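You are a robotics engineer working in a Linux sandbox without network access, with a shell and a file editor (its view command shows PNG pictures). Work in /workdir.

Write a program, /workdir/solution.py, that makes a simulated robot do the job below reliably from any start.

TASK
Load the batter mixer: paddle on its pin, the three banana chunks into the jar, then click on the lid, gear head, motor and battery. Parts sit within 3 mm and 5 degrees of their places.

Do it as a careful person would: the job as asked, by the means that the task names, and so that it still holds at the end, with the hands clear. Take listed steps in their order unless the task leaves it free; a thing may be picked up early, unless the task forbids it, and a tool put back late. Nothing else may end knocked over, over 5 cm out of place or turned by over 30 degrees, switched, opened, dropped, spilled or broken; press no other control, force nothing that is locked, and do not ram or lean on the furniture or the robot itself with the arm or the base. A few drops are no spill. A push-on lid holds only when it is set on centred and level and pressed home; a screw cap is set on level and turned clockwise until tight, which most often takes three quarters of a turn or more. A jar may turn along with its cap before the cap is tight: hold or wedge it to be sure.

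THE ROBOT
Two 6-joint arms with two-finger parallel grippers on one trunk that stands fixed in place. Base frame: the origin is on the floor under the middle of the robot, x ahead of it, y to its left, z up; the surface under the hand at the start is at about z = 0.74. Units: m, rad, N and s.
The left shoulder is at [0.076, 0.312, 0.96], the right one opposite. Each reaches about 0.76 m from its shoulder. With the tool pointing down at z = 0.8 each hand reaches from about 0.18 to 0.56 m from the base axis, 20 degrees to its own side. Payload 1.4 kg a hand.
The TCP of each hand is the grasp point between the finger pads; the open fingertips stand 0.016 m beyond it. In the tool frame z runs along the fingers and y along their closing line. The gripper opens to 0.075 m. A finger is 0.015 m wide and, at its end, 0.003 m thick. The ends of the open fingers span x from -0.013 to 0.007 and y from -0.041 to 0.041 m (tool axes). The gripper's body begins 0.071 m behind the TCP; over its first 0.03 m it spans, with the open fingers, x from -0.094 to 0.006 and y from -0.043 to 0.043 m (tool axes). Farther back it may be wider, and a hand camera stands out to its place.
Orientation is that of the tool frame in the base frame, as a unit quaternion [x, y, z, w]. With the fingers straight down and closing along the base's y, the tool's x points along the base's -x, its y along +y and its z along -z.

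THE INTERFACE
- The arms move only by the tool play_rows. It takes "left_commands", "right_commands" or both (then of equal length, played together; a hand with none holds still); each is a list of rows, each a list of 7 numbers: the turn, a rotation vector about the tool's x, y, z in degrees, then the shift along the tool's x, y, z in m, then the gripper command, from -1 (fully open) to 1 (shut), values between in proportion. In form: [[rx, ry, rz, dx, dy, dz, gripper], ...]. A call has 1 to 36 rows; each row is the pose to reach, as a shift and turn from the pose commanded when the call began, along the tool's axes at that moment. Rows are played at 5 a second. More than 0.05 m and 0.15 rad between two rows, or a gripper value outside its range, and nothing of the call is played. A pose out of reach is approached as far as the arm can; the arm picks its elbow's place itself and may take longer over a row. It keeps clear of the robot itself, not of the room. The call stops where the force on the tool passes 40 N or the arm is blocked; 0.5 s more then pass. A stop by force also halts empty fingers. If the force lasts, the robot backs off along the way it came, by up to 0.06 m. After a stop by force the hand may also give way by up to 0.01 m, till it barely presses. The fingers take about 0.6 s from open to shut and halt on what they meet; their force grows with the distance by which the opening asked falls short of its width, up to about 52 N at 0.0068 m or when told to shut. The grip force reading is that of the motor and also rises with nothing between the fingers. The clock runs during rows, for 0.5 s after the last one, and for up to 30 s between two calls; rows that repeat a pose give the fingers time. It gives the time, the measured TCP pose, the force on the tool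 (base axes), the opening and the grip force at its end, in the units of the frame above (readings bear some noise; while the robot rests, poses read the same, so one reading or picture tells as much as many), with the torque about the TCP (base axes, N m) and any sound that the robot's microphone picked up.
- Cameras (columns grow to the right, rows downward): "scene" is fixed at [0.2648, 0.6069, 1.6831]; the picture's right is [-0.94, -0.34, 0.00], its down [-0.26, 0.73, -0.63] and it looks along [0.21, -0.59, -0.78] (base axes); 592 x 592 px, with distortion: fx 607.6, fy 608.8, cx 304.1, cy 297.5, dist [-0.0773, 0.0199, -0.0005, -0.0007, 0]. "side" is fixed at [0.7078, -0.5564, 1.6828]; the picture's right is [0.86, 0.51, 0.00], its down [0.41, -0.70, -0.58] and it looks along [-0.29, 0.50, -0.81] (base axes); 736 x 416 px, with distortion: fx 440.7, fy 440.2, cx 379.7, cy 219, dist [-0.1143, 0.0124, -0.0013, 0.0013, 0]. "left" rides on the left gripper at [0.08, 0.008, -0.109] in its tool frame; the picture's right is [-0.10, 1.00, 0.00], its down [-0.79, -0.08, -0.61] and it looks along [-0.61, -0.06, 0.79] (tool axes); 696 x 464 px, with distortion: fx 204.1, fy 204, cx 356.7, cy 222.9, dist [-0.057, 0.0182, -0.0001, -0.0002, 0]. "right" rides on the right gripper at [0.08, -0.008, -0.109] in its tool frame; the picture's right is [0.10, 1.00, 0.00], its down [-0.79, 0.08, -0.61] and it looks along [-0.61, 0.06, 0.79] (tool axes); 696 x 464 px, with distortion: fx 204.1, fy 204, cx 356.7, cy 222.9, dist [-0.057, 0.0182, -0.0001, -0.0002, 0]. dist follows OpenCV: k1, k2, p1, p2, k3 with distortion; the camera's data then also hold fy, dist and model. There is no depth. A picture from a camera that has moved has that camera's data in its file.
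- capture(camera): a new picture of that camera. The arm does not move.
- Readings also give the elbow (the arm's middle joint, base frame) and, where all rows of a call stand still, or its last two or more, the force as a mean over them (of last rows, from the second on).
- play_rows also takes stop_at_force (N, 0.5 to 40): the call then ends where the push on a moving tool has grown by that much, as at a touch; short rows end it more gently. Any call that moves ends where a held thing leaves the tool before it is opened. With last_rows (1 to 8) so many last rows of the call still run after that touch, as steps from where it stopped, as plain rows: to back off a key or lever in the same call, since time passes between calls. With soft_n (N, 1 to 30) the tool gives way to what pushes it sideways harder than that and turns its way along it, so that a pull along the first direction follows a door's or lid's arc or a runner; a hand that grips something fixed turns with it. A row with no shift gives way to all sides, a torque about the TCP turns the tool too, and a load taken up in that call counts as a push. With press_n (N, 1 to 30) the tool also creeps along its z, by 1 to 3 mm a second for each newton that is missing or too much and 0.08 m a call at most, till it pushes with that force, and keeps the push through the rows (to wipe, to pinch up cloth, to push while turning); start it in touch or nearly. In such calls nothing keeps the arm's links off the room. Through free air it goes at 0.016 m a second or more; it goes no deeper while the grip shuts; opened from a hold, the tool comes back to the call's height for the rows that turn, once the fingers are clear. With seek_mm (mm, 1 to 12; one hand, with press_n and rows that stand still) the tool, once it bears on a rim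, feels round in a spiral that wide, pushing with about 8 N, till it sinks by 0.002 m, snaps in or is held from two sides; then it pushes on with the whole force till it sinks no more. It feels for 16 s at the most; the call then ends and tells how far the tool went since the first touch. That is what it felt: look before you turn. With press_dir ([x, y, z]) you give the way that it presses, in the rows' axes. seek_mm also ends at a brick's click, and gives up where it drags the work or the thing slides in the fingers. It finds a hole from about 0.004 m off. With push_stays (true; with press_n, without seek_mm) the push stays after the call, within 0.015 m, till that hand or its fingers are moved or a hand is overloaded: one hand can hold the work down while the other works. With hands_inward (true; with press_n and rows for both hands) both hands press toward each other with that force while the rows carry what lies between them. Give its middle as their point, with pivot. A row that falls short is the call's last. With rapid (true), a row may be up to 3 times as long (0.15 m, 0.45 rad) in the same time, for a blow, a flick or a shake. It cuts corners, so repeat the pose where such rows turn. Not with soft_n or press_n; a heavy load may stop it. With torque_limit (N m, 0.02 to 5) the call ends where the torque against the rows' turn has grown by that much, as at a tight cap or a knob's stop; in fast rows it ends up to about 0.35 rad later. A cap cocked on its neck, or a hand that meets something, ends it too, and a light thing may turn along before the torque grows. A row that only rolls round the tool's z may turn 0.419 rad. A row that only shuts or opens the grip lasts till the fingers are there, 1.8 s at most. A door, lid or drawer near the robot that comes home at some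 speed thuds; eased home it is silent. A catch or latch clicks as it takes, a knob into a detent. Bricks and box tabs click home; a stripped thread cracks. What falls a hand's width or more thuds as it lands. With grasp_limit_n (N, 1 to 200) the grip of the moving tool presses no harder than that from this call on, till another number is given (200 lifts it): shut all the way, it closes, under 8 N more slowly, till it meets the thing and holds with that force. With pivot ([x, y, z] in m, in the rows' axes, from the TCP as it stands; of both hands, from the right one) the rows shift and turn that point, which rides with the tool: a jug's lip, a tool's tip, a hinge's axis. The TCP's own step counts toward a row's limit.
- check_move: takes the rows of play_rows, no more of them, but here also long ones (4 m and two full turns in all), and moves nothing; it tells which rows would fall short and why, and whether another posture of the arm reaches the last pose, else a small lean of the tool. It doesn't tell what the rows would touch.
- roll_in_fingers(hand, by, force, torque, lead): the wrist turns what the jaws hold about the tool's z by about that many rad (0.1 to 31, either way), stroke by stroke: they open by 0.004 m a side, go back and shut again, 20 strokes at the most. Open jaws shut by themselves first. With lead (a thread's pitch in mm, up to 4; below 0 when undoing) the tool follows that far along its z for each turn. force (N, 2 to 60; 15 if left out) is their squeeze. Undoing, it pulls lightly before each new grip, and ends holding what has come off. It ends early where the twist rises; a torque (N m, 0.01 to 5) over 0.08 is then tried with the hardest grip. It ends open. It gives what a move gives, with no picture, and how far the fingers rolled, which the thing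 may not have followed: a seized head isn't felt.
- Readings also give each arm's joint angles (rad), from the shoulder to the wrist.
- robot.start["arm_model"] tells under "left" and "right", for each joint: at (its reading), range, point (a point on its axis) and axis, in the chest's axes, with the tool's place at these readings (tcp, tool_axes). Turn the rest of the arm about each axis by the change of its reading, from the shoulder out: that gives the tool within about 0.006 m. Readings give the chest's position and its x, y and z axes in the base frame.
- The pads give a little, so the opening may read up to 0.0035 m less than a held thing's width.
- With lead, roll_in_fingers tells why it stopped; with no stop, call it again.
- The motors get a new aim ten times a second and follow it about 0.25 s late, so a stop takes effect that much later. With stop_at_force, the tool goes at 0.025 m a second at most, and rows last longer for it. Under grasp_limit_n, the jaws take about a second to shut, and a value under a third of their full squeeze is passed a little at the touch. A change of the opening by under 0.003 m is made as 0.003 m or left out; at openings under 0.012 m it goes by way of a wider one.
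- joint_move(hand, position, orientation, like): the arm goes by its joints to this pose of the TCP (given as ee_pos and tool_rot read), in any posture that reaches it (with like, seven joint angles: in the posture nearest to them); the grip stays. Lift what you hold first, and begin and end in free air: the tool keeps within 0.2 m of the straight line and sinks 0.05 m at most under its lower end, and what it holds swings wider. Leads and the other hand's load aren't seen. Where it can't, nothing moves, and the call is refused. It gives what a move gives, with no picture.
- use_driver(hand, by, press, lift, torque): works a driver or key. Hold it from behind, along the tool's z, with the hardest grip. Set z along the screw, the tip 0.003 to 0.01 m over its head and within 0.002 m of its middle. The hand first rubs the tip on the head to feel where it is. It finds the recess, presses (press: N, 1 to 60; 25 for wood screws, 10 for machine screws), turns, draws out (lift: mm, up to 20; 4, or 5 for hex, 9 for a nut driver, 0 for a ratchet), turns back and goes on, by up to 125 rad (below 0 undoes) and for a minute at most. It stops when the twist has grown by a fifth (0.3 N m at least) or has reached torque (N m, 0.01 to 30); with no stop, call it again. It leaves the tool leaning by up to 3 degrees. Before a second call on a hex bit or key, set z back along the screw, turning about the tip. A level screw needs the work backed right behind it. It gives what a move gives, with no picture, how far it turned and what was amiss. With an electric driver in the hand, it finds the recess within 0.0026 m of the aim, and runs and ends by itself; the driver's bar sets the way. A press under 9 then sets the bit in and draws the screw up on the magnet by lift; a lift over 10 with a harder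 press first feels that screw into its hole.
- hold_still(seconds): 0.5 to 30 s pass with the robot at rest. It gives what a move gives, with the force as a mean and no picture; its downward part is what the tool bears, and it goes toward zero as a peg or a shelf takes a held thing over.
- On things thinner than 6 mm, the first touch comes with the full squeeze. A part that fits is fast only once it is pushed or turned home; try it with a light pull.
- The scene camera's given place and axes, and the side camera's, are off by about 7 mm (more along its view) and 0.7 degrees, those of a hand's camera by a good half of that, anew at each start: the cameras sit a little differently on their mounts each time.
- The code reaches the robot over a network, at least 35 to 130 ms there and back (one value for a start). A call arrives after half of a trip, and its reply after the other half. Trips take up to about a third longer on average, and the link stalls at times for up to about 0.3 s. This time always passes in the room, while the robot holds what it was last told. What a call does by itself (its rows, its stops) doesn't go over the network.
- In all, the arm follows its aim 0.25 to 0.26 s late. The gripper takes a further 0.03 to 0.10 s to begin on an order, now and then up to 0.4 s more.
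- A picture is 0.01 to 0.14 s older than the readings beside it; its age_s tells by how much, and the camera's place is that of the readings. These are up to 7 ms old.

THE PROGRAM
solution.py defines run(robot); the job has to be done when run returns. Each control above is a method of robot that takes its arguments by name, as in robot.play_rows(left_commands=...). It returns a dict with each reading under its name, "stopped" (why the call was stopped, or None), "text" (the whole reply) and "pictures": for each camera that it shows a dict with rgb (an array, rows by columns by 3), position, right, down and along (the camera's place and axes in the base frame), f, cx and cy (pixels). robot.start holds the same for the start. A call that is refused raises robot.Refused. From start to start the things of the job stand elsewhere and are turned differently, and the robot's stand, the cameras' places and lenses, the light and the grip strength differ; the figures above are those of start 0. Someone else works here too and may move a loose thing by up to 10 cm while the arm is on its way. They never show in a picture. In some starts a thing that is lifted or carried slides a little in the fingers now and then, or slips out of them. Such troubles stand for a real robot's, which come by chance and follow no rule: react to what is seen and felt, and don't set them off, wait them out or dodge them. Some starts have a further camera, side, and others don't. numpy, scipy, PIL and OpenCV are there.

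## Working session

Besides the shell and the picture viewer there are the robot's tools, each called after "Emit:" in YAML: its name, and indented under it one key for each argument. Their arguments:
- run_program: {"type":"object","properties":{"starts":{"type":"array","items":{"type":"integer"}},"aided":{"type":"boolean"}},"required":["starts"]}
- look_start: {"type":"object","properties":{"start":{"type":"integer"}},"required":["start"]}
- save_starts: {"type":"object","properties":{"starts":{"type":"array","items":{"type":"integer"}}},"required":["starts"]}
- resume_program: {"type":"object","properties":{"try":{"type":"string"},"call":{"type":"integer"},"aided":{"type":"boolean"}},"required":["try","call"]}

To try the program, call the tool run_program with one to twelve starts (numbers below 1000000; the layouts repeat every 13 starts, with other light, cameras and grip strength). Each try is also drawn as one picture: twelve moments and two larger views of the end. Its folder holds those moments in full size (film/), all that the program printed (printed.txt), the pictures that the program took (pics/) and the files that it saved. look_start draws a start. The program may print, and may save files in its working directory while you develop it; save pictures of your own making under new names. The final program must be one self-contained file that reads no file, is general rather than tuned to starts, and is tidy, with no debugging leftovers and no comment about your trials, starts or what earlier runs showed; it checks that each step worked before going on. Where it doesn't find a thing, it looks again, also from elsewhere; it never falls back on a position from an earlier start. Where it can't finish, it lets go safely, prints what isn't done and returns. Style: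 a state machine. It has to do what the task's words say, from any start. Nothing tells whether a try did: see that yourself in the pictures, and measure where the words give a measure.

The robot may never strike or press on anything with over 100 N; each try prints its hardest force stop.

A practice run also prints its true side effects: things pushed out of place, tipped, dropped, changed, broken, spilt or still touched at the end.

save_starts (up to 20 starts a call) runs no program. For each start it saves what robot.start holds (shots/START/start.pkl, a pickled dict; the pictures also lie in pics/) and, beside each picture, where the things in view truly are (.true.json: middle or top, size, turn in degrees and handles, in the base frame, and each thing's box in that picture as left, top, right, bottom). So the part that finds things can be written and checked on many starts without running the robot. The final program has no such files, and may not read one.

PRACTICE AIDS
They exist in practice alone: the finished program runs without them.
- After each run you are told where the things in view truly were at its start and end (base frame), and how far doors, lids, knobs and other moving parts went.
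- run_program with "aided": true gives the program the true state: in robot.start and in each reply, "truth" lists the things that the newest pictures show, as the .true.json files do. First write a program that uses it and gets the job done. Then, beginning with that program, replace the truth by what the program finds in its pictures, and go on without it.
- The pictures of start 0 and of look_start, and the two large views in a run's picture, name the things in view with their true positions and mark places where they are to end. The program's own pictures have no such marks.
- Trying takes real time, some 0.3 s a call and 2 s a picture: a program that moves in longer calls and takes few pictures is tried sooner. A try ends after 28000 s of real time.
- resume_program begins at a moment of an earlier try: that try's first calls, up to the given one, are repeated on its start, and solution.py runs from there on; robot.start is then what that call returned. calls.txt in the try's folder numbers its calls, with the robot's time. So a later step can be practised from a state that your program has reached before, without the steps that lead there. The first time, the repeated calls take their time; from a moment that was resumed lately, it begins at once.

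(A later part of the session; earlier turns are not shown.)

View /tmp/m0.png

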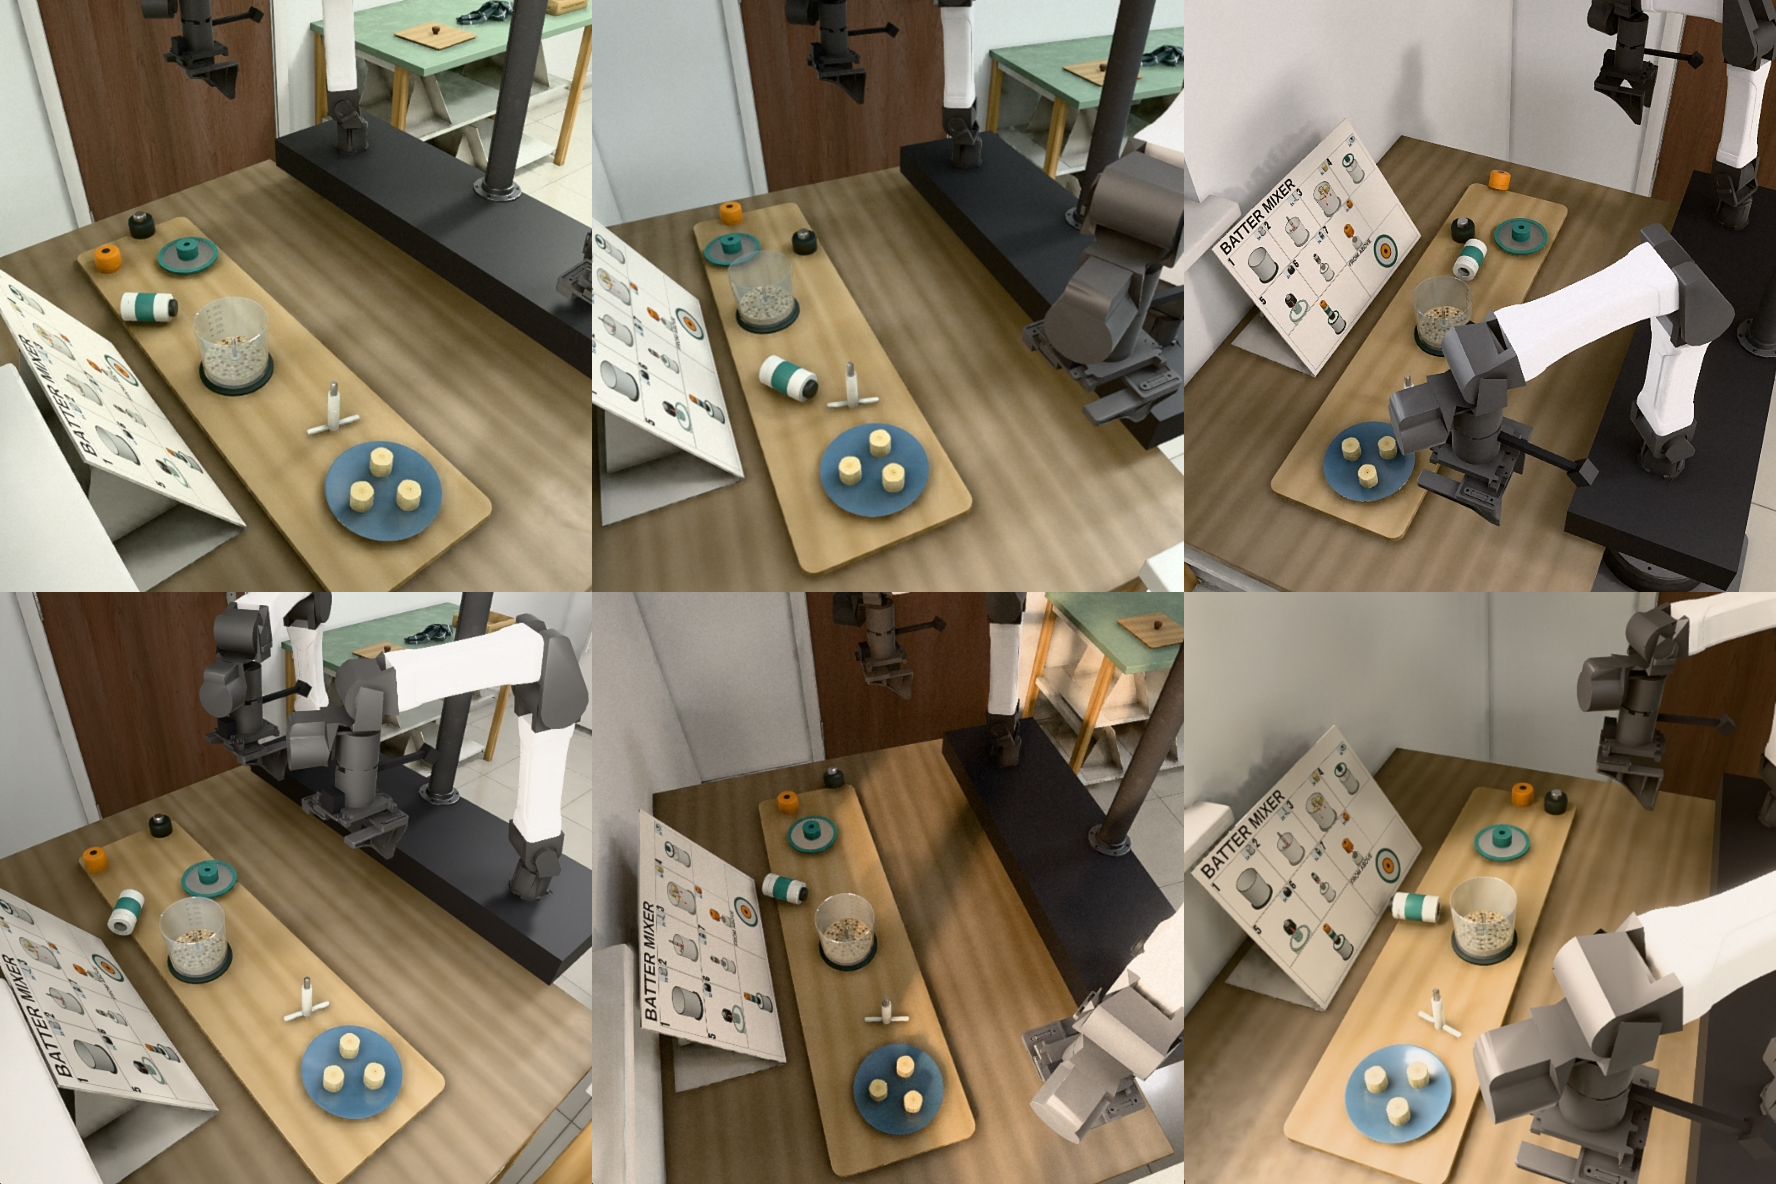

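View /tmp/m1.png

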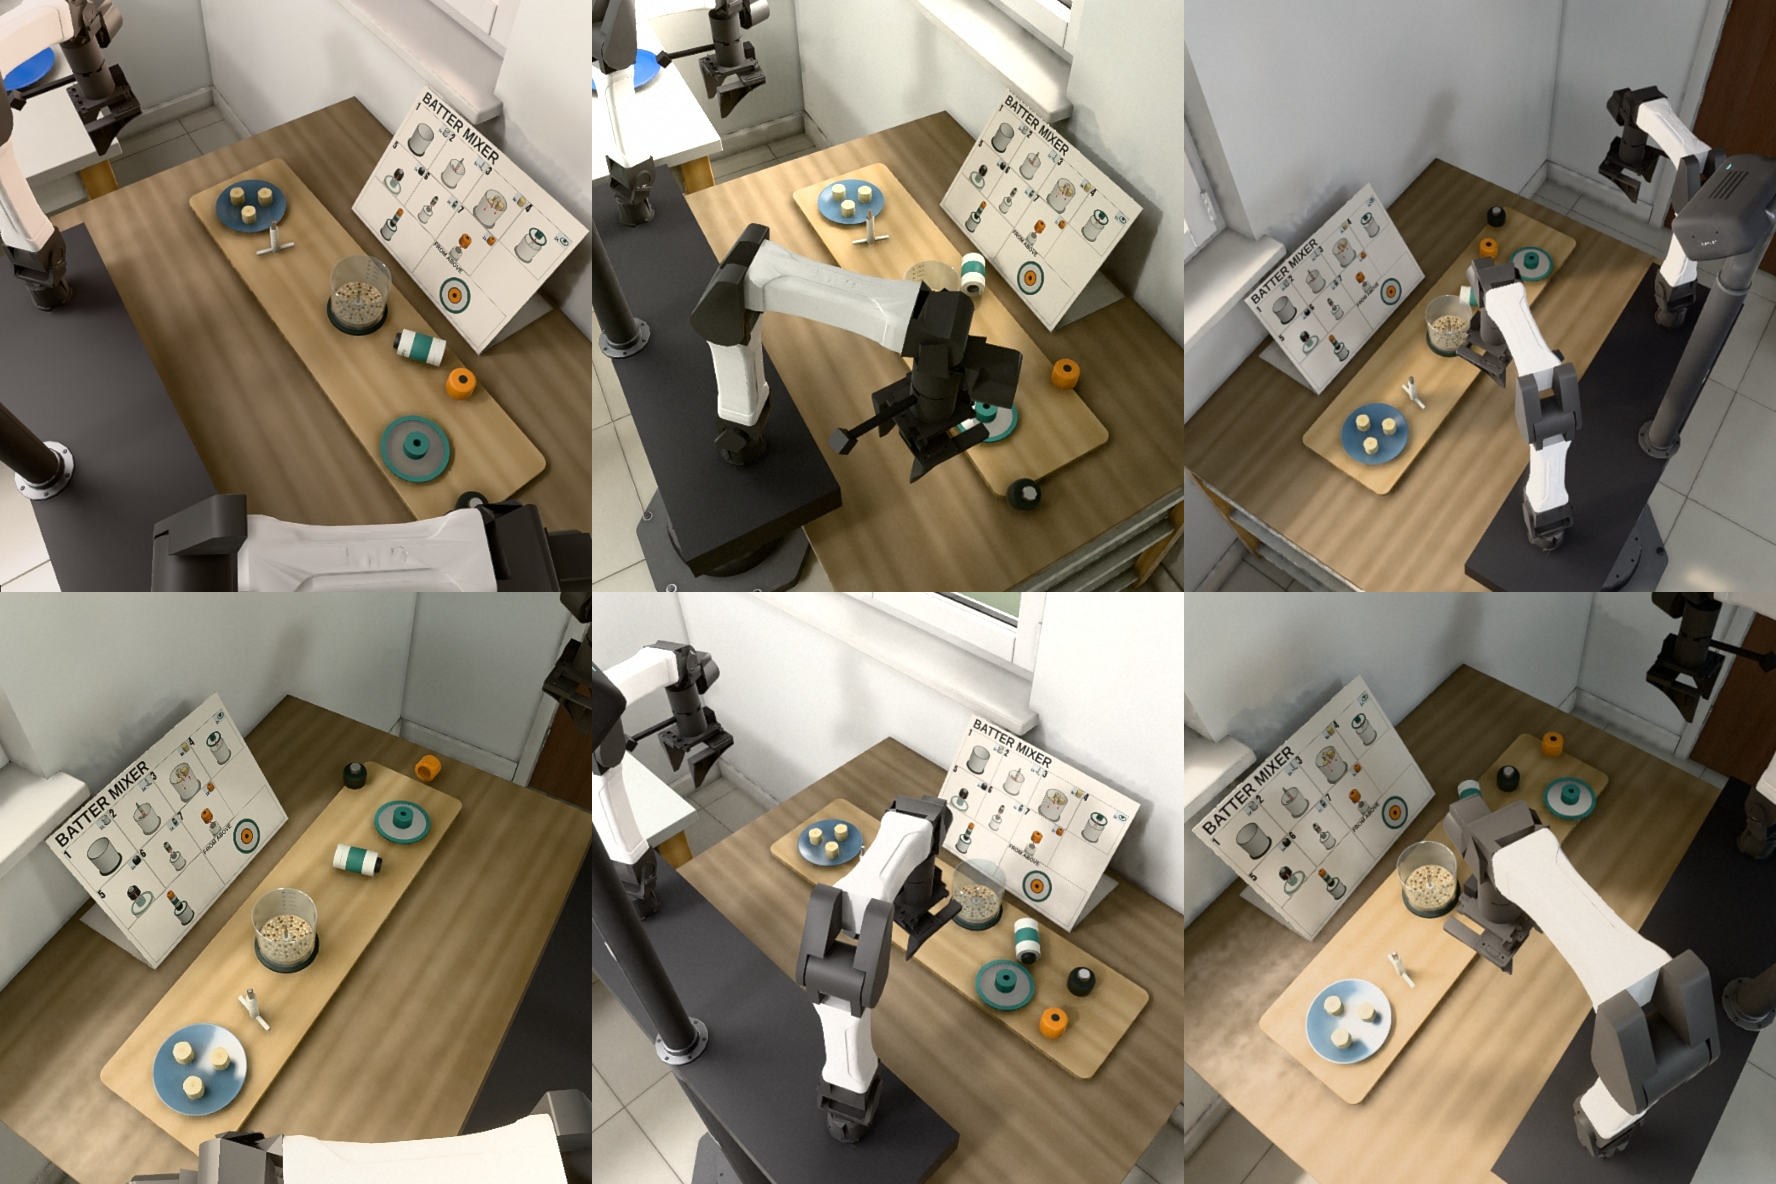

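Emit:
save_starts:
  starts: [13,14,15,16,17,18,19,20,21,22,23,24,25,26,29,36,49,1003,5008,77777]

```text
shots/13: start.pkl, pics/000_scene.true.json, pics/000_right.true.json, pics/000_left.true.json, pics/000_side.true.json
shots/14: start.pkl, pics/000_scene.true.json, pics/000_right.true.json, pics/000_left.true.json, pics/000_side.true.json
shots/15: start.pkl, pics/000_scene.true.json, pics/000_right.true.json, pics/000_left.true.json, pics/000_side.true.json
shots/16: start.pkl, pics/000_scene.true.json, pics/000_right.true.json, pics/000_left.true.json, pics/000_side.true.json
shots/17: start.pkl, pics/000_scene.true.json, pics/000_right.true.json, pics/000_left.true.json, pics/000_side.true.json
shots/18: start.pkl, pics/000_scene.true.json, pics/000_right.true.json, pics/000_left.true.json, pics/000_side.true.json
shots/19: start.pkl, pics/000_scene.true.json, pics/000_right.true.json, pics/000_left.true.json, pics/000_side.true.json
shots/20: start.pkl, pics/000_scene.true.json, pics/000_right.true.json, pics/000_left.true.json, pics/000_side.true.json
shots/21: start.pkl, pics/000_scene.true.json, pics/000_right.true.json, pics/000_left.true.json, pics/000_side.true.json
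shots/22: start.pkl, pics/000_scene.true.json, pics/000_right.true.json, pics/000_left.true.json, pics/000_side.true.json
shots/23: start.pkl, pics/000_scene.true.json, pics/000_right.true.json, pics/000_left.true.json, pics/000_side.true.json
shots/24: start.pkl, pics/000_scene.true.json, pics/000_right.true.json, pics/000_left.true.json, pics/000_side.true.json
shots/25: start.pkl, pics/000_scene.true.json, pics/000_right.true.json, pics/000_left.true.json, pics/000_side.true.json
shots/26: start.pkl, pics/000_scene.true.json, pics/000_right.true.json, pics/000_left.true.json, pics/000_side.true.json
shots/29: start.pkl, pics/000_scene.true.json, pics/000_right.true.json, pics/000_left.true.json, pics/000_side.true.json
shots/36: start.pkl, pics/000_scene.true.json, pics/000_right.true.json, pics/000_left.true.json, pics/000_side.true.json
shots/49: start.pkl, pics/000_scene.true.json, pics/000_right.true.json, pics/000_left.true.json, pics/000_side.true.json
shots/1003: start.pkl, pics/000_scene.true.json, pics/000_right.true.json, pics/000_left.true.json, pics/000_side.true.json
shots/5008: start.pkl, pics/000_scene.true.json, pics/000_right.true.json, pics/000_left.true.json, pics/000_side.true.json
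shots/77777: start.pkl, pics/000_scene.true.json, pics/000_right.true.json, pics/000_left.true.json, pics/000_side.true.json
```

```bash
cd /workdir; python3 -c "
import pickle,json,numpy as np,os
ids=sorted(map(int,os.listdir('shots')),key=lambda i:(i%13,i))
for i in ids:
    s=pickle.load(open(f'shots/{i}/start.pkl','rb'))
    t=json.load(open(f'shots/{i}/pics/000_scene.true.json'))
    print(i%13,i,[(c,p['rgb'].shape[:2],np.round(p['position'],2).tolist(),p['f']) for c,p in s['pictures'].items() if c in('scene','side')], s['pictures']['left']['f'],s['pictures']['left']['cx'],[(th['name'][:4],th['centre'][:2],th['tilt']) for th in t['things'] if th['name'] in('mixer jar','battery pack')])
"
python3 - <<'E'
import pickle
from PIL import Image
s=pickle.load(open('/workdir/shots/7/start.pkl','rb'))
im=Image.fromarray(s['pictures']['scene']['rgb'])
im.crop((180,70,592,592)).resize((412*3,522*3),Image.LANCZOS).save('/tmp/a.png')
s=pickle.load(open('/workdir/shots/10/start.pkl','rb'))
im=Image.fromarray(s['pictures']['scene']['rgb'])
im.crop((30,80,480,540)).resize((450*3,460*3),Image.LANCZOS).save('/tmp/b.png')
E
```

```text
0 0 [('scene', (592, 592), [0.26, 0.61, 1.68], 607.6), ('side', (416, 736), [0.71, -0.56, 1.68], 440.7)] 204.1 356.7 [('mixe', [0.564, 0.035], 0), ('batt', [0.504, -0.121], 0)]
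0 13 [('scene', (592, 592), [0.25, 0.69, 1.6], 630.3), ('side', (416, 736), [0.9, 0.9, 1.83], 539.2)] 204.1 356.7 [('mixe', [0.564, 0.035], 0), ('batt', [0.504, -0.121], 0)]
0 26 [('scene', (592, 592), [-0.04, 0.93, 2.3], 738.0), ('side', (416, 736), [0.19, 0.53, 1.71], 465.9)] 204.1 356.7 [('mixe', [0.564, 0.035], 0), ('batt', [0.504, -0.121], 0)]
1 1 [('scene', (592, 592), [0.86, 0.65, 1.49], 657.9), ('side', (416, 736), [-0.04, -0.82, 1.83], 539.2)] 204.1 356.7 [('mixe', [0.54, 0.006], 0), ('batt', [0.591, -0.367], 0)]
1 14 [('scene', (592, 592), [0.43, 0.73, 1.4], 568.1), ('side', (416, 736), [0.23, -0.66, 1.59], 415.5)] 204.1 356.7 [('mixe', [0.54, 0.006], 0), ('batt', [0.591, -0.367], 0)]
2 2 [('scene', (592, 592), [0.65, 0.74, 1.46], 585.6), ('side', (416, 736), [0.05, -0.5, 1.66], 539.2)] 204.1 356.7 [('mixe', [0.567, -0.097], 0), ('batt', [0.57, -0.439], 0)]
2 15 [('scene', (592, 592), [0.74, -0.58, 1.63], 527.9), ('side', (416, 736), [0.11, -1.09, 1.58], 539.2)] 204.1 356.7 [('mixe', [0.567, -0.097], 0), ('batt', [0.57, -0.439], 0)]
2 1003 [('scene', (592, 592), [0.61, 0.69, 1.54], 646.7), ('side', (416, 736), [0.23, -0.22, 1.84], 515.1)] 204.1 356.7 [('mixe', [0.567, -0.097], 0), ('batt', [0.57, -0.439], 0)]
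3 3 [('scene', (592, 592), [0.08, 0.94, 1.82], 738.0), ('side', (416, 736), [0.74, -0.64, 1.54], 425.0)] 204.1 356.7 [('mixe', [0.505, 0.12], 0), ('batt', [0.581, -0.345], 28)]
3 16 [('scene', (592, 592), [0.23, 0.66, 1.65], 628.1), ('side', (416, 736), [-0.02, 1.35, 1.94], 539.2)] 204.1 356.7 [('mixe', [0.505, 0.12], 0), ('batt', [0.581, -0.345], 28)]
3 29 [('scene', (592, 592), [0.18, -0.45, 1.72], 629.1), ('side', (416, 736), [0.26, 0.71, 1.61], 468.1)] 204.1 356.7 [('mixe', [0.505, 0.12], 0), ('batt', [0.581, -0.345], 28)]
3 5008 [('scene', (592, 592), [0.52, 0.84, 1.47], 624.6), ('side', (416, 736), [0.17, -0.5, 1.68], 395.1)] 204.1 356.7 [('mixe', [0.505, 0.12], 0), ('batt', [0.581, -0.345], 28)]
4 4 [('scene', (592, 592), [0.8, 0.59, 1.48], 527.3), ('side', (416, 736), [0.08, -0.62, 1.51], 471.9)] 204.1 356.7 [('mixe', [0.566, -0.007], 0), ('batt', [0.61, -0.37], 0)]
4 17 [('scene', (592, 592), [0.14, 0.93, 1.69], 738.0), ('side', (416, 736), [0.65, -0.71, 1.48], 426.1)] 204.1 356.7 [('mixe', [0.566, -0.007], 0), ('batt', [0.61, -0.37], 0)]
5 5 [('scene', (592, 592), [0.59, 0.57, 1.65], 527.8), ('side', (416, 736), [-0.24, -0.91, 2.22], 539.2)] 204.1 356.7 [('mixe', [0.52, 0.028], 0), ('batt', [0.568, -0.386], 0)]
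5 18 [('scene', (592, 592), [0.31, -0.99, 1.8], 709.9), ('side', (416, 736), [0.16, -0.17, 1.84], 428.6)] 204.1 356.7 [('mixe', [0.52, 0.028], 0), ('batt', [0.568, -0.386], 0)]
6 6 [('scene', (592, 592), [0.3, 0.73, 1.55], 605.2), ('side', (416, 736), [0.74, -0.9, 1.77], 539.2)] 204.1 356.7 [('mixe', [0.528, 0.062], 0), ('batt', [0.571, -0.351], 0)]
6 19 [('scene', (592, 592), [0.3, 0.77, 1.51], 616.4), ('side', (416, 736), [0.66, -0.7, 1.58], 449.0)] 204.1 356.7 [('mixe', [0.528, 0.062], 0), ('batt', [0.571, -0.351], 0)]
7 7 [('scene', (592, 592), [0.16, -0.43, 1.73], 603.0), ('side', (416, 736), [0.14, 0.49, 1.73], 458.3)] 204.1 356.7 [('mixe', [0.546, 0.055], 0), ('batt', [0.611, -0.174], 0)]
7 20 [('scene', (592, 592), [0.45, -0.78, 1.45], 592.4), ('side', (416, 736), [-0.09, 1.34, 1.9], 539.2)] 204.1 356.7 [('mixe', [0.546, 0.055], 0), ('batt', [0.611, -0.174], 0)]
8 8 [('scene', (592, 592), [-0.01, -0.91, 1.87], 732.5), ('side', (416, 736), [0.88, 0.74, 1.87], 539.2)] 204.1 356.7 [('mixe', [0.497, -0.138], 0), ('batt', [0.637, -0.389], 0)]
8 21 [('scene', (592, 592), [0.07, 0.42, 1.69], 574.1), ('side', (416, 736), [-0.01, -0.81, 1.95], 529.2)] 204.1 356.7 [('mixe', [0.497, -0.138], 0), ('batt', [0.637, -0.389], 0)]
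9 9 [('scene', (592, 592), [-0.07, 0.76, 2.27], 738.0), ('side', (416, 736), [0.59, 0.51, 1.61], 426.4)] 204.1 356.7 [('mixe', [0.506, -0.036], 0), ('batt', [0.565, -0.313], 0)]
9 22 [('scene', (592, 592), [0.39, 0.61, 1.67], 592.0), ('side', (416, 736), [0.06, -0.51, 1.67], 429.6)] 204.1 356.7 [('mixe', [0.506, -0.036], 0), ('batt', [0.565, -0.313], 0)]
10 10 [('scene', (592, 592), [0.23, 0.5, 1.73], 616.0), ('side', (416, 736), [-0.08, 1.12, 2.11], 539.2)] 204.1 356.7 [('mixe', [0.557, 0.056], 0), ('batt', [0.527, -0.473], 92)]
10 23 [('scene', (592, 592), [0.23, 0.51, 1.72], 617.0), ('side', (416, 736), [0.11, -0.46, 1.72], 496.2)] 204.1 356.7 [('mixe', [0.557, 0.056], 0), ('batt', [0.527, -0.473], 92)]
10 36 [('scene', (592, 592), [0.06, -0.96, 1.74], 738.0), ('side', (416, 736), [0.73, -0.74, 1.52], 434.6)] 204.1 356.7 [('mixe', [0.557, 0.056], 0), ('batt', [0.527, -0.473], 92)]
10 49 [('scene', (592, 592), [-0.04, 0.46, 1.97], 662.7), ('side', (416, 736), [0.78, -0.75, 1.97], 511.8)] 204.1 356.7 [('mixe', [0.557, 0.056], 0), ('batt', [0.527, -0.473], 92)]
11 11 [('scene', (592, 592), [-0.16, -0.62, 1.86], 661.3), ('side', (416, 736), [0.72, -0.63, 1.54], 430.3)] 204.1 356.7 [('mixe', [0.582, -0.118], 0), ('batt', [0.467, -0.404], 0)]
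11 24 [('scene', (592, 592), [0.62, -1.06, 1.74], 738.0), ('side', (416, 736), [0.16, -0.02, 1.86], 526.4)] 204.1 356.7 [('mixe', [0.582, -0.118], 0), ('batt', [0.467, -0.404], 0)]
11 77777 [('scene', (592, 592), [0.14, 0.46, 1.71], 666.2), ('side', (416, 736), [0.58, -0.77, 1.55], 459.4)] 204.1 356.7 [('mixe', [0.582, -0.118], 0), ('batt', [0.467, -0.404], 0)]
12 12 [('scene', (592, 592), [0.17, 0.43, 1.69], 534.5), ('side', (416, 736), [-0.07, 0.79, 2.3], 539.2)] 204.1 356.7 [('mixe', [0.54, 0.091], 0), ('batt', [0.539, -0.365], 0)]
12 25 [('scene', (592, 592), [0.22, -0.5, 1.71], 597.6), ('side', (416, 736), [0.87, 0.42, 1.71], 526.7)] 204.1 356.7 [('mixe', [0.54, 0.091], 0), ('batt', [0.539, -0.365], 0)]
```

View /tmp/a.png

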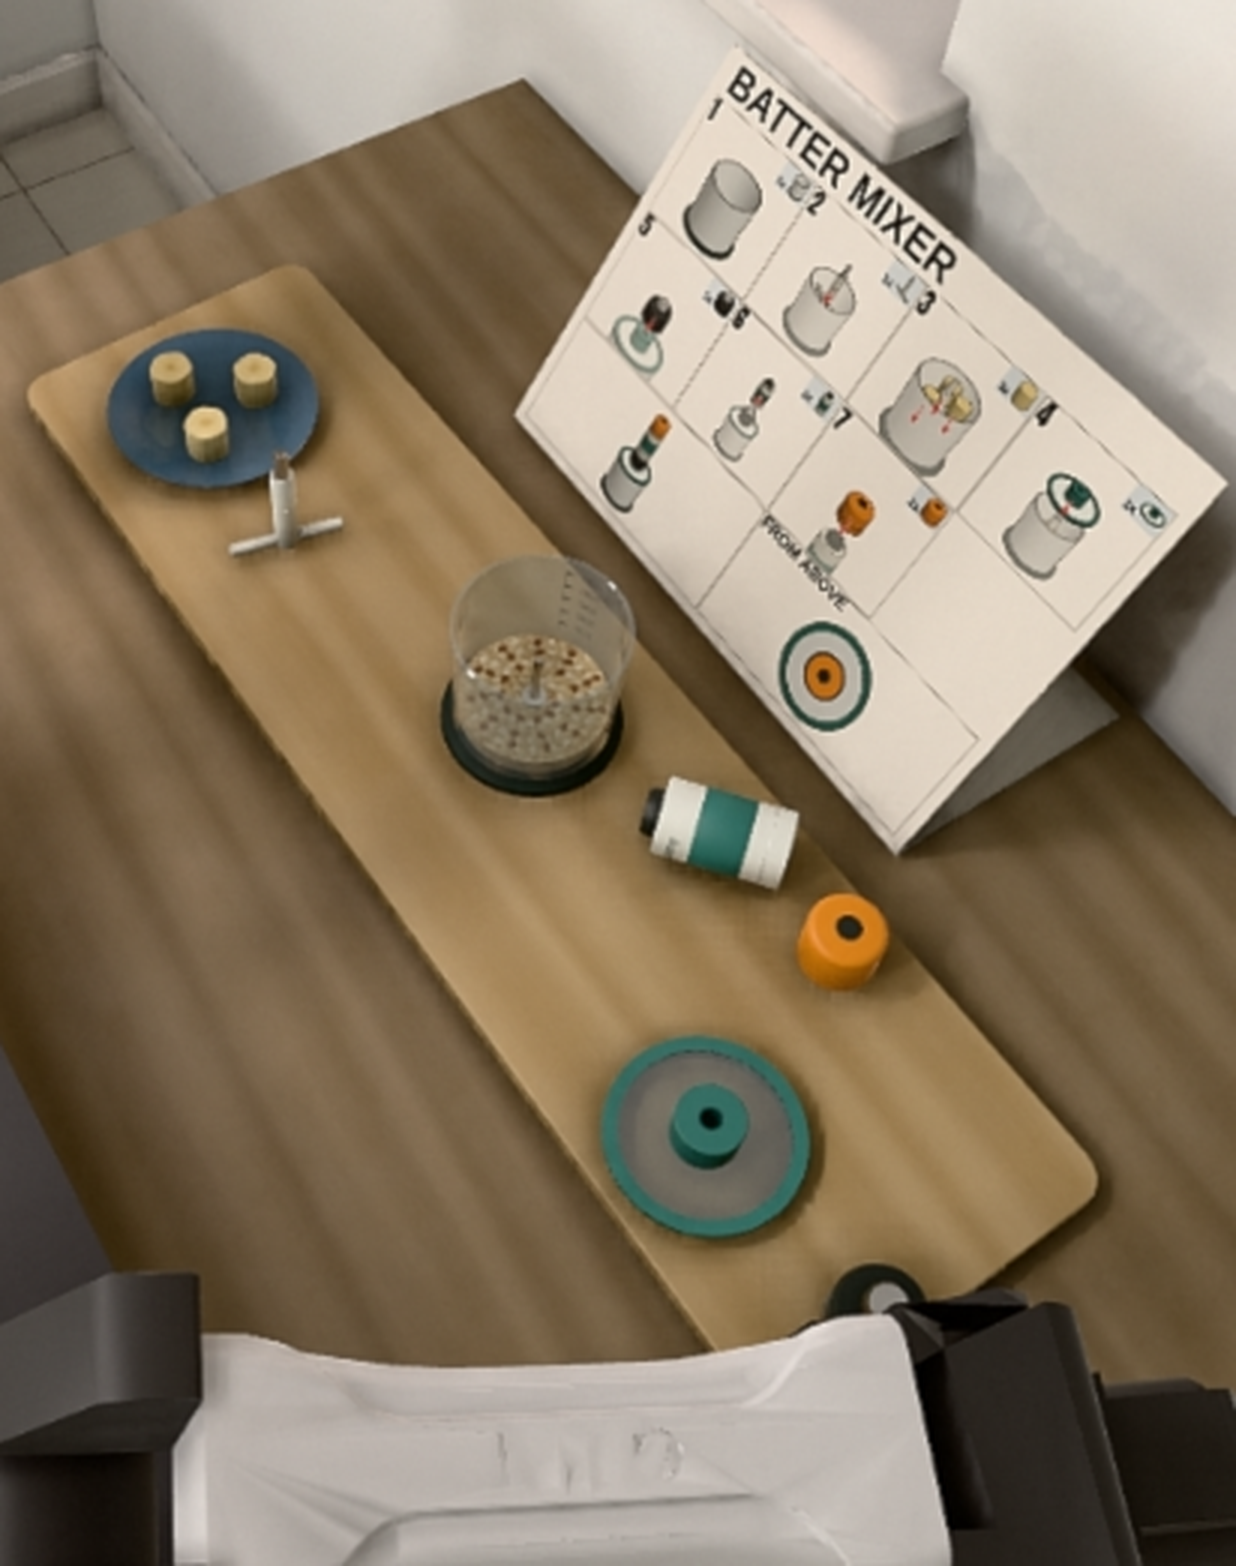

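View /tmp/b.png

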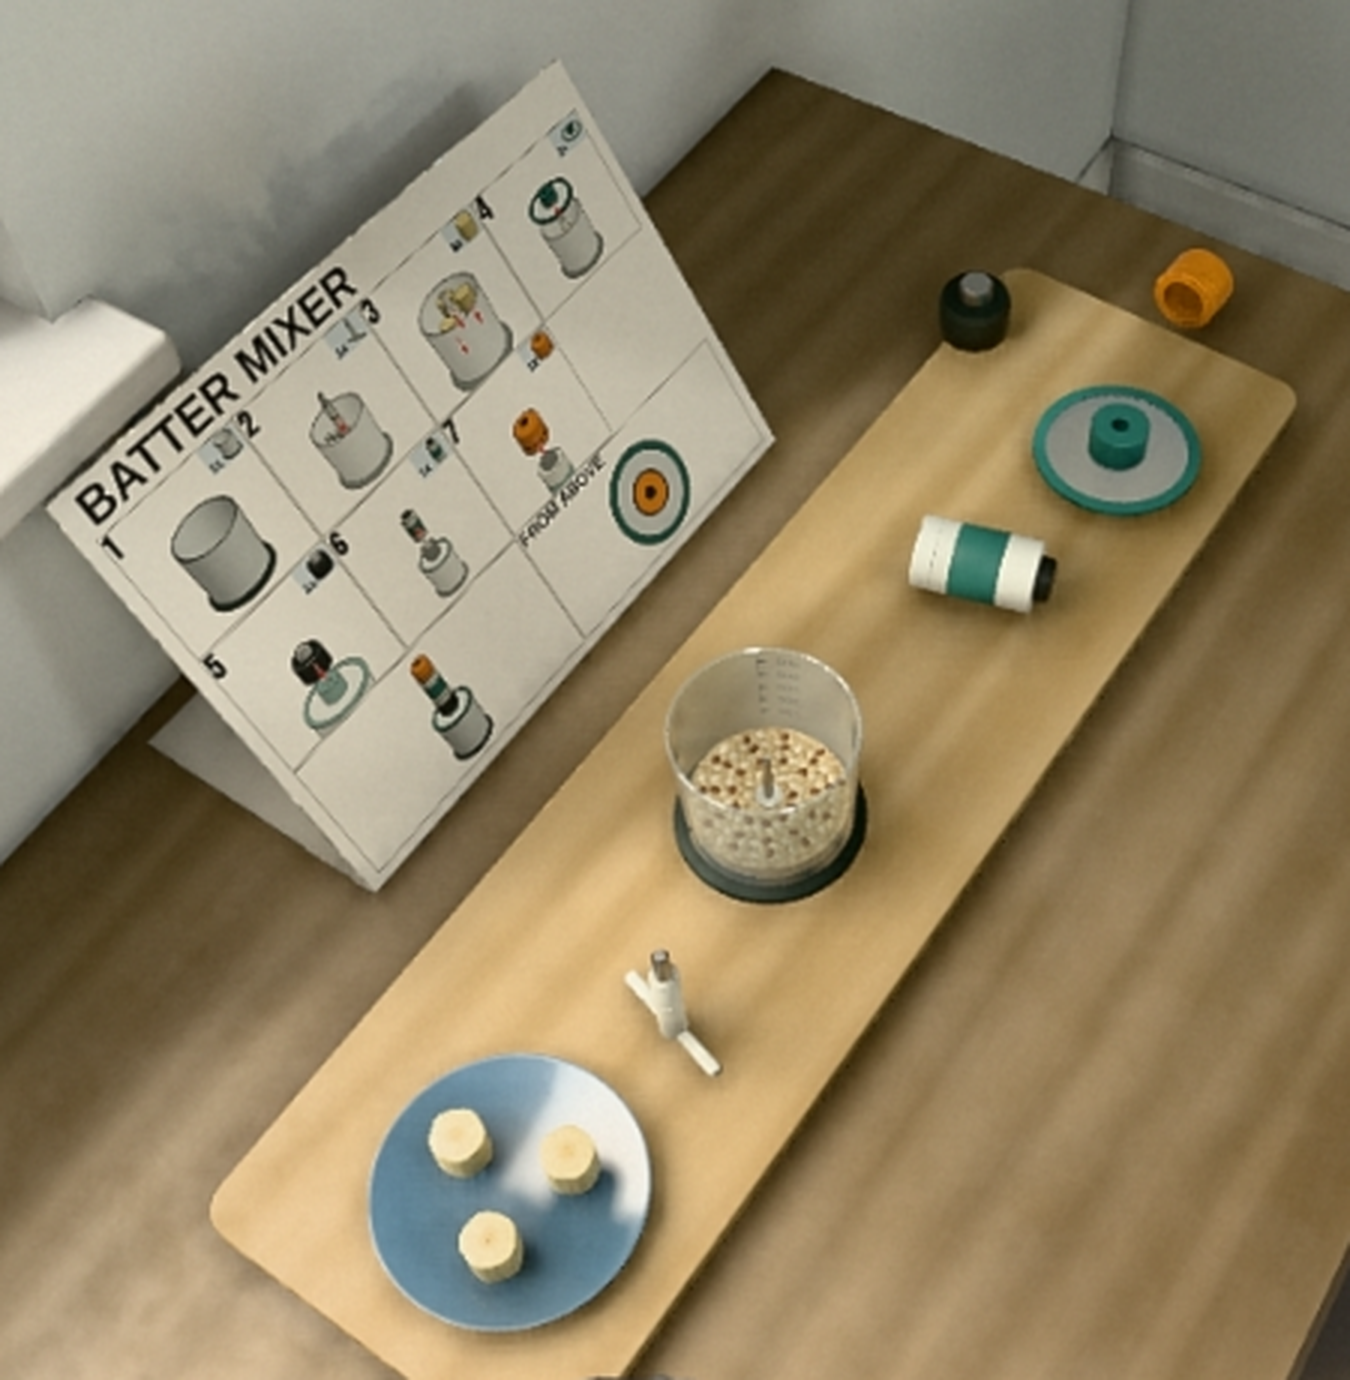

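```bash
mkdir -p /workdir/dev && cd /workdir/dev
python3 - <<'E'
import pickle,numpy as np
from scipy.spatial.transform import Rotation as R
np.set_printoptions(precision=4,suppress=True,linewidth=150)
for i in [0,4,8,13]:
  s=pickle.load(open(f'/workdir/shots/{i}/start.pkl','rb'))
  for h in ['left','right']:
    m=s['arm_model'][h]
    at=np.array(m['at']);P=np.array(m['point']);A=np.array(m['axis'])
    tcp=np.array(m['tcp']);T=np.array(m['tool_axes'])
    q0=np.array([0,0,0,np.pi/2,0,np.pi/2,0])
    P=P.copy();A=A.copy();ax=T.copy()
    for j in [0,1,3,4,5,6]:
        r=R.from_rotvec(A[j]/np.linalg.norm(A[j])*(q0[j]-at[j])).as_matrix()
        for k in range(j+1,7):
            P[k]=P[j]+r@(P[k]-P[j]);A[k]=r@A[k]
        tcp=P[j]+r@(tcp-P[j]);ax=ax@r.T
    print(i,h);print(np.c_[P,A]);print(tcp,ax.ravel()); print(R.from_quat(s[h+'_tool_rot']).as_matrix().T.ravel()-T.ravel())
E
```

```text
0 left
[[ 0.06    0.3    -0.0409  0.      0.     -1.    ]
 [ 0.0799  0.3     0.     -0.0001  1.      0.    ]
 [ 0.0799  0.3     0.      0.      0.      0.    ]
 [ 0.0799  0.3     0.264  -0.0001  1.      0.    ]
 [ 0.325   0.3     0.324  -0.0001  1.      0.    ]
 [ 0.399   0.3     0.3635 -0.     -0.      1.    ]
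 [ 0.4343  0.3     0.324  -1.     -0.0001 -0.0001]]
[0.5653 0.3    0.28  ] [ 0.0001  0.0001 -1.     -0.      1.      0.0001  1.      0.0001  0.0001]
[-0.     -0.0002  0.0009 -0.0002 -0.      0.0004 -0.001   0.0004 -0.    ]
0 right
[[ 0.06   -0.3    -0.0409  0.      0.      1.    ]
 [ 0.08   -0.2999 -0.      0.0001  1.      0.    ]
 [ 0.08   -0.2999 -0.      0.      0.      0.    ]
 [ 0.0801 -0.3     0.264   0.0001  1.      0.    ]
 [ 0.325  -0.3     0.324   0.0001  1.     -0.    ]
 [ 0.399  -0.3     0.3636 -0.0001  0.     -1.    ]
 [ 0.4343 -0.3     0.3241  1.     -0.0002 -0.0001]]
[ 0.5653 -0.3001  0.28  ] [-0.0001 -0.0001 -1.      0.0002  1.     -0.0001  1.     -0.0002 -0.0001]
[ 0.      0.0006  0.0001  0.0006 -0.     -0.0004 -0.0002 -0.0004 -0.    ]
4 left
[[ 0.06    0.3    -0.0409  0.      0.     -1.    ]
 [ 0.08    0.2999  0.      0.      1.      0.    ]
 [ 0.08    0.2999  0.      0.      0.      0.    ]
 [ 0.08    0.3     0.264   0.      1.     -0.    ]
 [ 0.3251  0.2999  0.324   0.      1.     -0.    ]
 [ 0.3991  0.2999  0.3634 -0.0001 -0.      1.    ]
 [ 0.4344  0.3     0.324  -1.     -0.     -0.0001]]
[0.5654 0.3    0.28  ] [ 0.0001  0.0002 -1.     -0.      1.      0.0001  1.      0.      0.0001]
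[ 0.      0.0003  0.0006  0.0004  0.      0.0005 -0.0006  0.0006  0.    ]
4 right
[[ 0.06   -0.3    -0.0409  0.      0.      1.    ]
 [ 0.08   -0.3    -0.     -0.      1.      0.    ]
 [ 0.08   -0.3    -0.      0.      0.      0.    ]
 [ 0.08   -0.3     0.264  -0.      1.     -0.    ]
 [ 0.3249 -0.2999  0.324  -0.      1.     -0.    ]
 [ 0.3989 -0.3     0.3636  0.0001 -0.0001 -1.    ]
 [ 0.4343 -0.3     0.324   1.      0.0001  0.0001]]
[ 0.5653 -0.3     0.28  ] [ 0.0001  0.     -1.     -0.      1.      0.      1.      0.0001  0.0001]
[ 0.     -0.0013  0.0007 -0.0013 -0.     -0.0004 -0.0007 -0.0005  0.    ]
8 left
[[ 0.06    0.3    -0.0409  0.      0.     -1.    ]
 [ 0.08    0.3    -0.      0.0001  1.      0.    ]
 [ 0.08    0.3    -0.      0.      0.      0.    ]
 [ 0.08    0.3     0.264   0.0001  1.      0.    ]
 [ 0.325   0.3     0.3241  0.0001  1.      0.    ]
 [ 0.399   0.3     0.3635 -0.      0.      1.    ]
 [ 0.4343  0.3     0.324  -1.      0.0001 -0.0001]]
[0.5653 0.2999 0.28  ] [ 0.0001  0.0001 -1.      0.0001  1.      0.0001  1.     -0.0001  0.0001]
[-0.      0.0005  0.0006  0.0005 -0.     -0.0002 -0.0006 -0.0001 -0.    ]
8 right
[[ 0.06   -0.3    -0.0409  0.      0.      1.    ]
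 [ 0.08   -0.2999  0.      0.0001  1.      0.    ]
 [ 0.08   -0.2999  0.      0.      0.      0.    ]
 [ 0.08   -0.3     0.264   0.0001  1.      0.    ]
 [ 0.325  -0.3     0.3241  0.0001  1.     -0.    ]
 [ 0.399  -0.3     0.3636 -0.0001  0.     -1.    ]
 [ 0.4343 -0.3     0.324   1.     -0.0001  0.    ]]
[ 0.5653 -0.3     0.28  ] [-0.     -0.     -1.      0.      1.     -0.      1.     -0.0001  0.    ]
[ 0.     -0.0001 -0.     -0.0001 -0.     -0.0009 -0.     -0.0008  0.    ]
13 left
[[ 0.06    0.3    -0.0409  0.      0.     -1.    ]
 [ 0.08    0.2999 -0.     -0.      1.      0.    ]
 [ 0.08    0.2999 -0.      0.      0.      0.    ]
 [ 0.0799  0.3     0.264  -0.      1.      0.    ]
 [ 0.325   0.3     0.324  -0.      1.      0.    ]
 [ 0.3989  0.3001  0.3635 -0.0001 -0.      1.    ]
 [ 0.4343  0.3001  0.324  -1.      0.0001 -0.    ]]
[0.5652 0.3    0.2801] [ 0.      0.0001 -1.      0.0001  1.      0.      1.     -0.0001  0.    ]
[-0.      0.0011  0.0002  0.0011  0.      0.0005 -0.0002  0.0005 -0.    ]
13 right
[[ 0.06   -0.3    -0.0409  0.      0.      1.    ]
 [ 0.08   -0.3     0.      0.      1.      0.    ]
 [ 0.08   -0.3     0.      0.      0.      0.    ]
 [ 0.08   -0.2999  0.264   0.      1.     -0.    ]
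 [ 0.325  -0.2999  0.324   0.      1.      0.    ]
 [ 0.399  -0.3     0.3635  0.      0.     -1.    ]
 [ 0.4344 -0.3     0.3239  1.      0.      0.    ]]
[ 0.5653 -0.3     0.2799] [-0.  0. -1.  0.  1.  0.  1.  0.  0.]
[ 0.     -0.0001  0.0016 -0.0002 -0.     -0.0008 -0.0016 -0.0008  0.    ]
```

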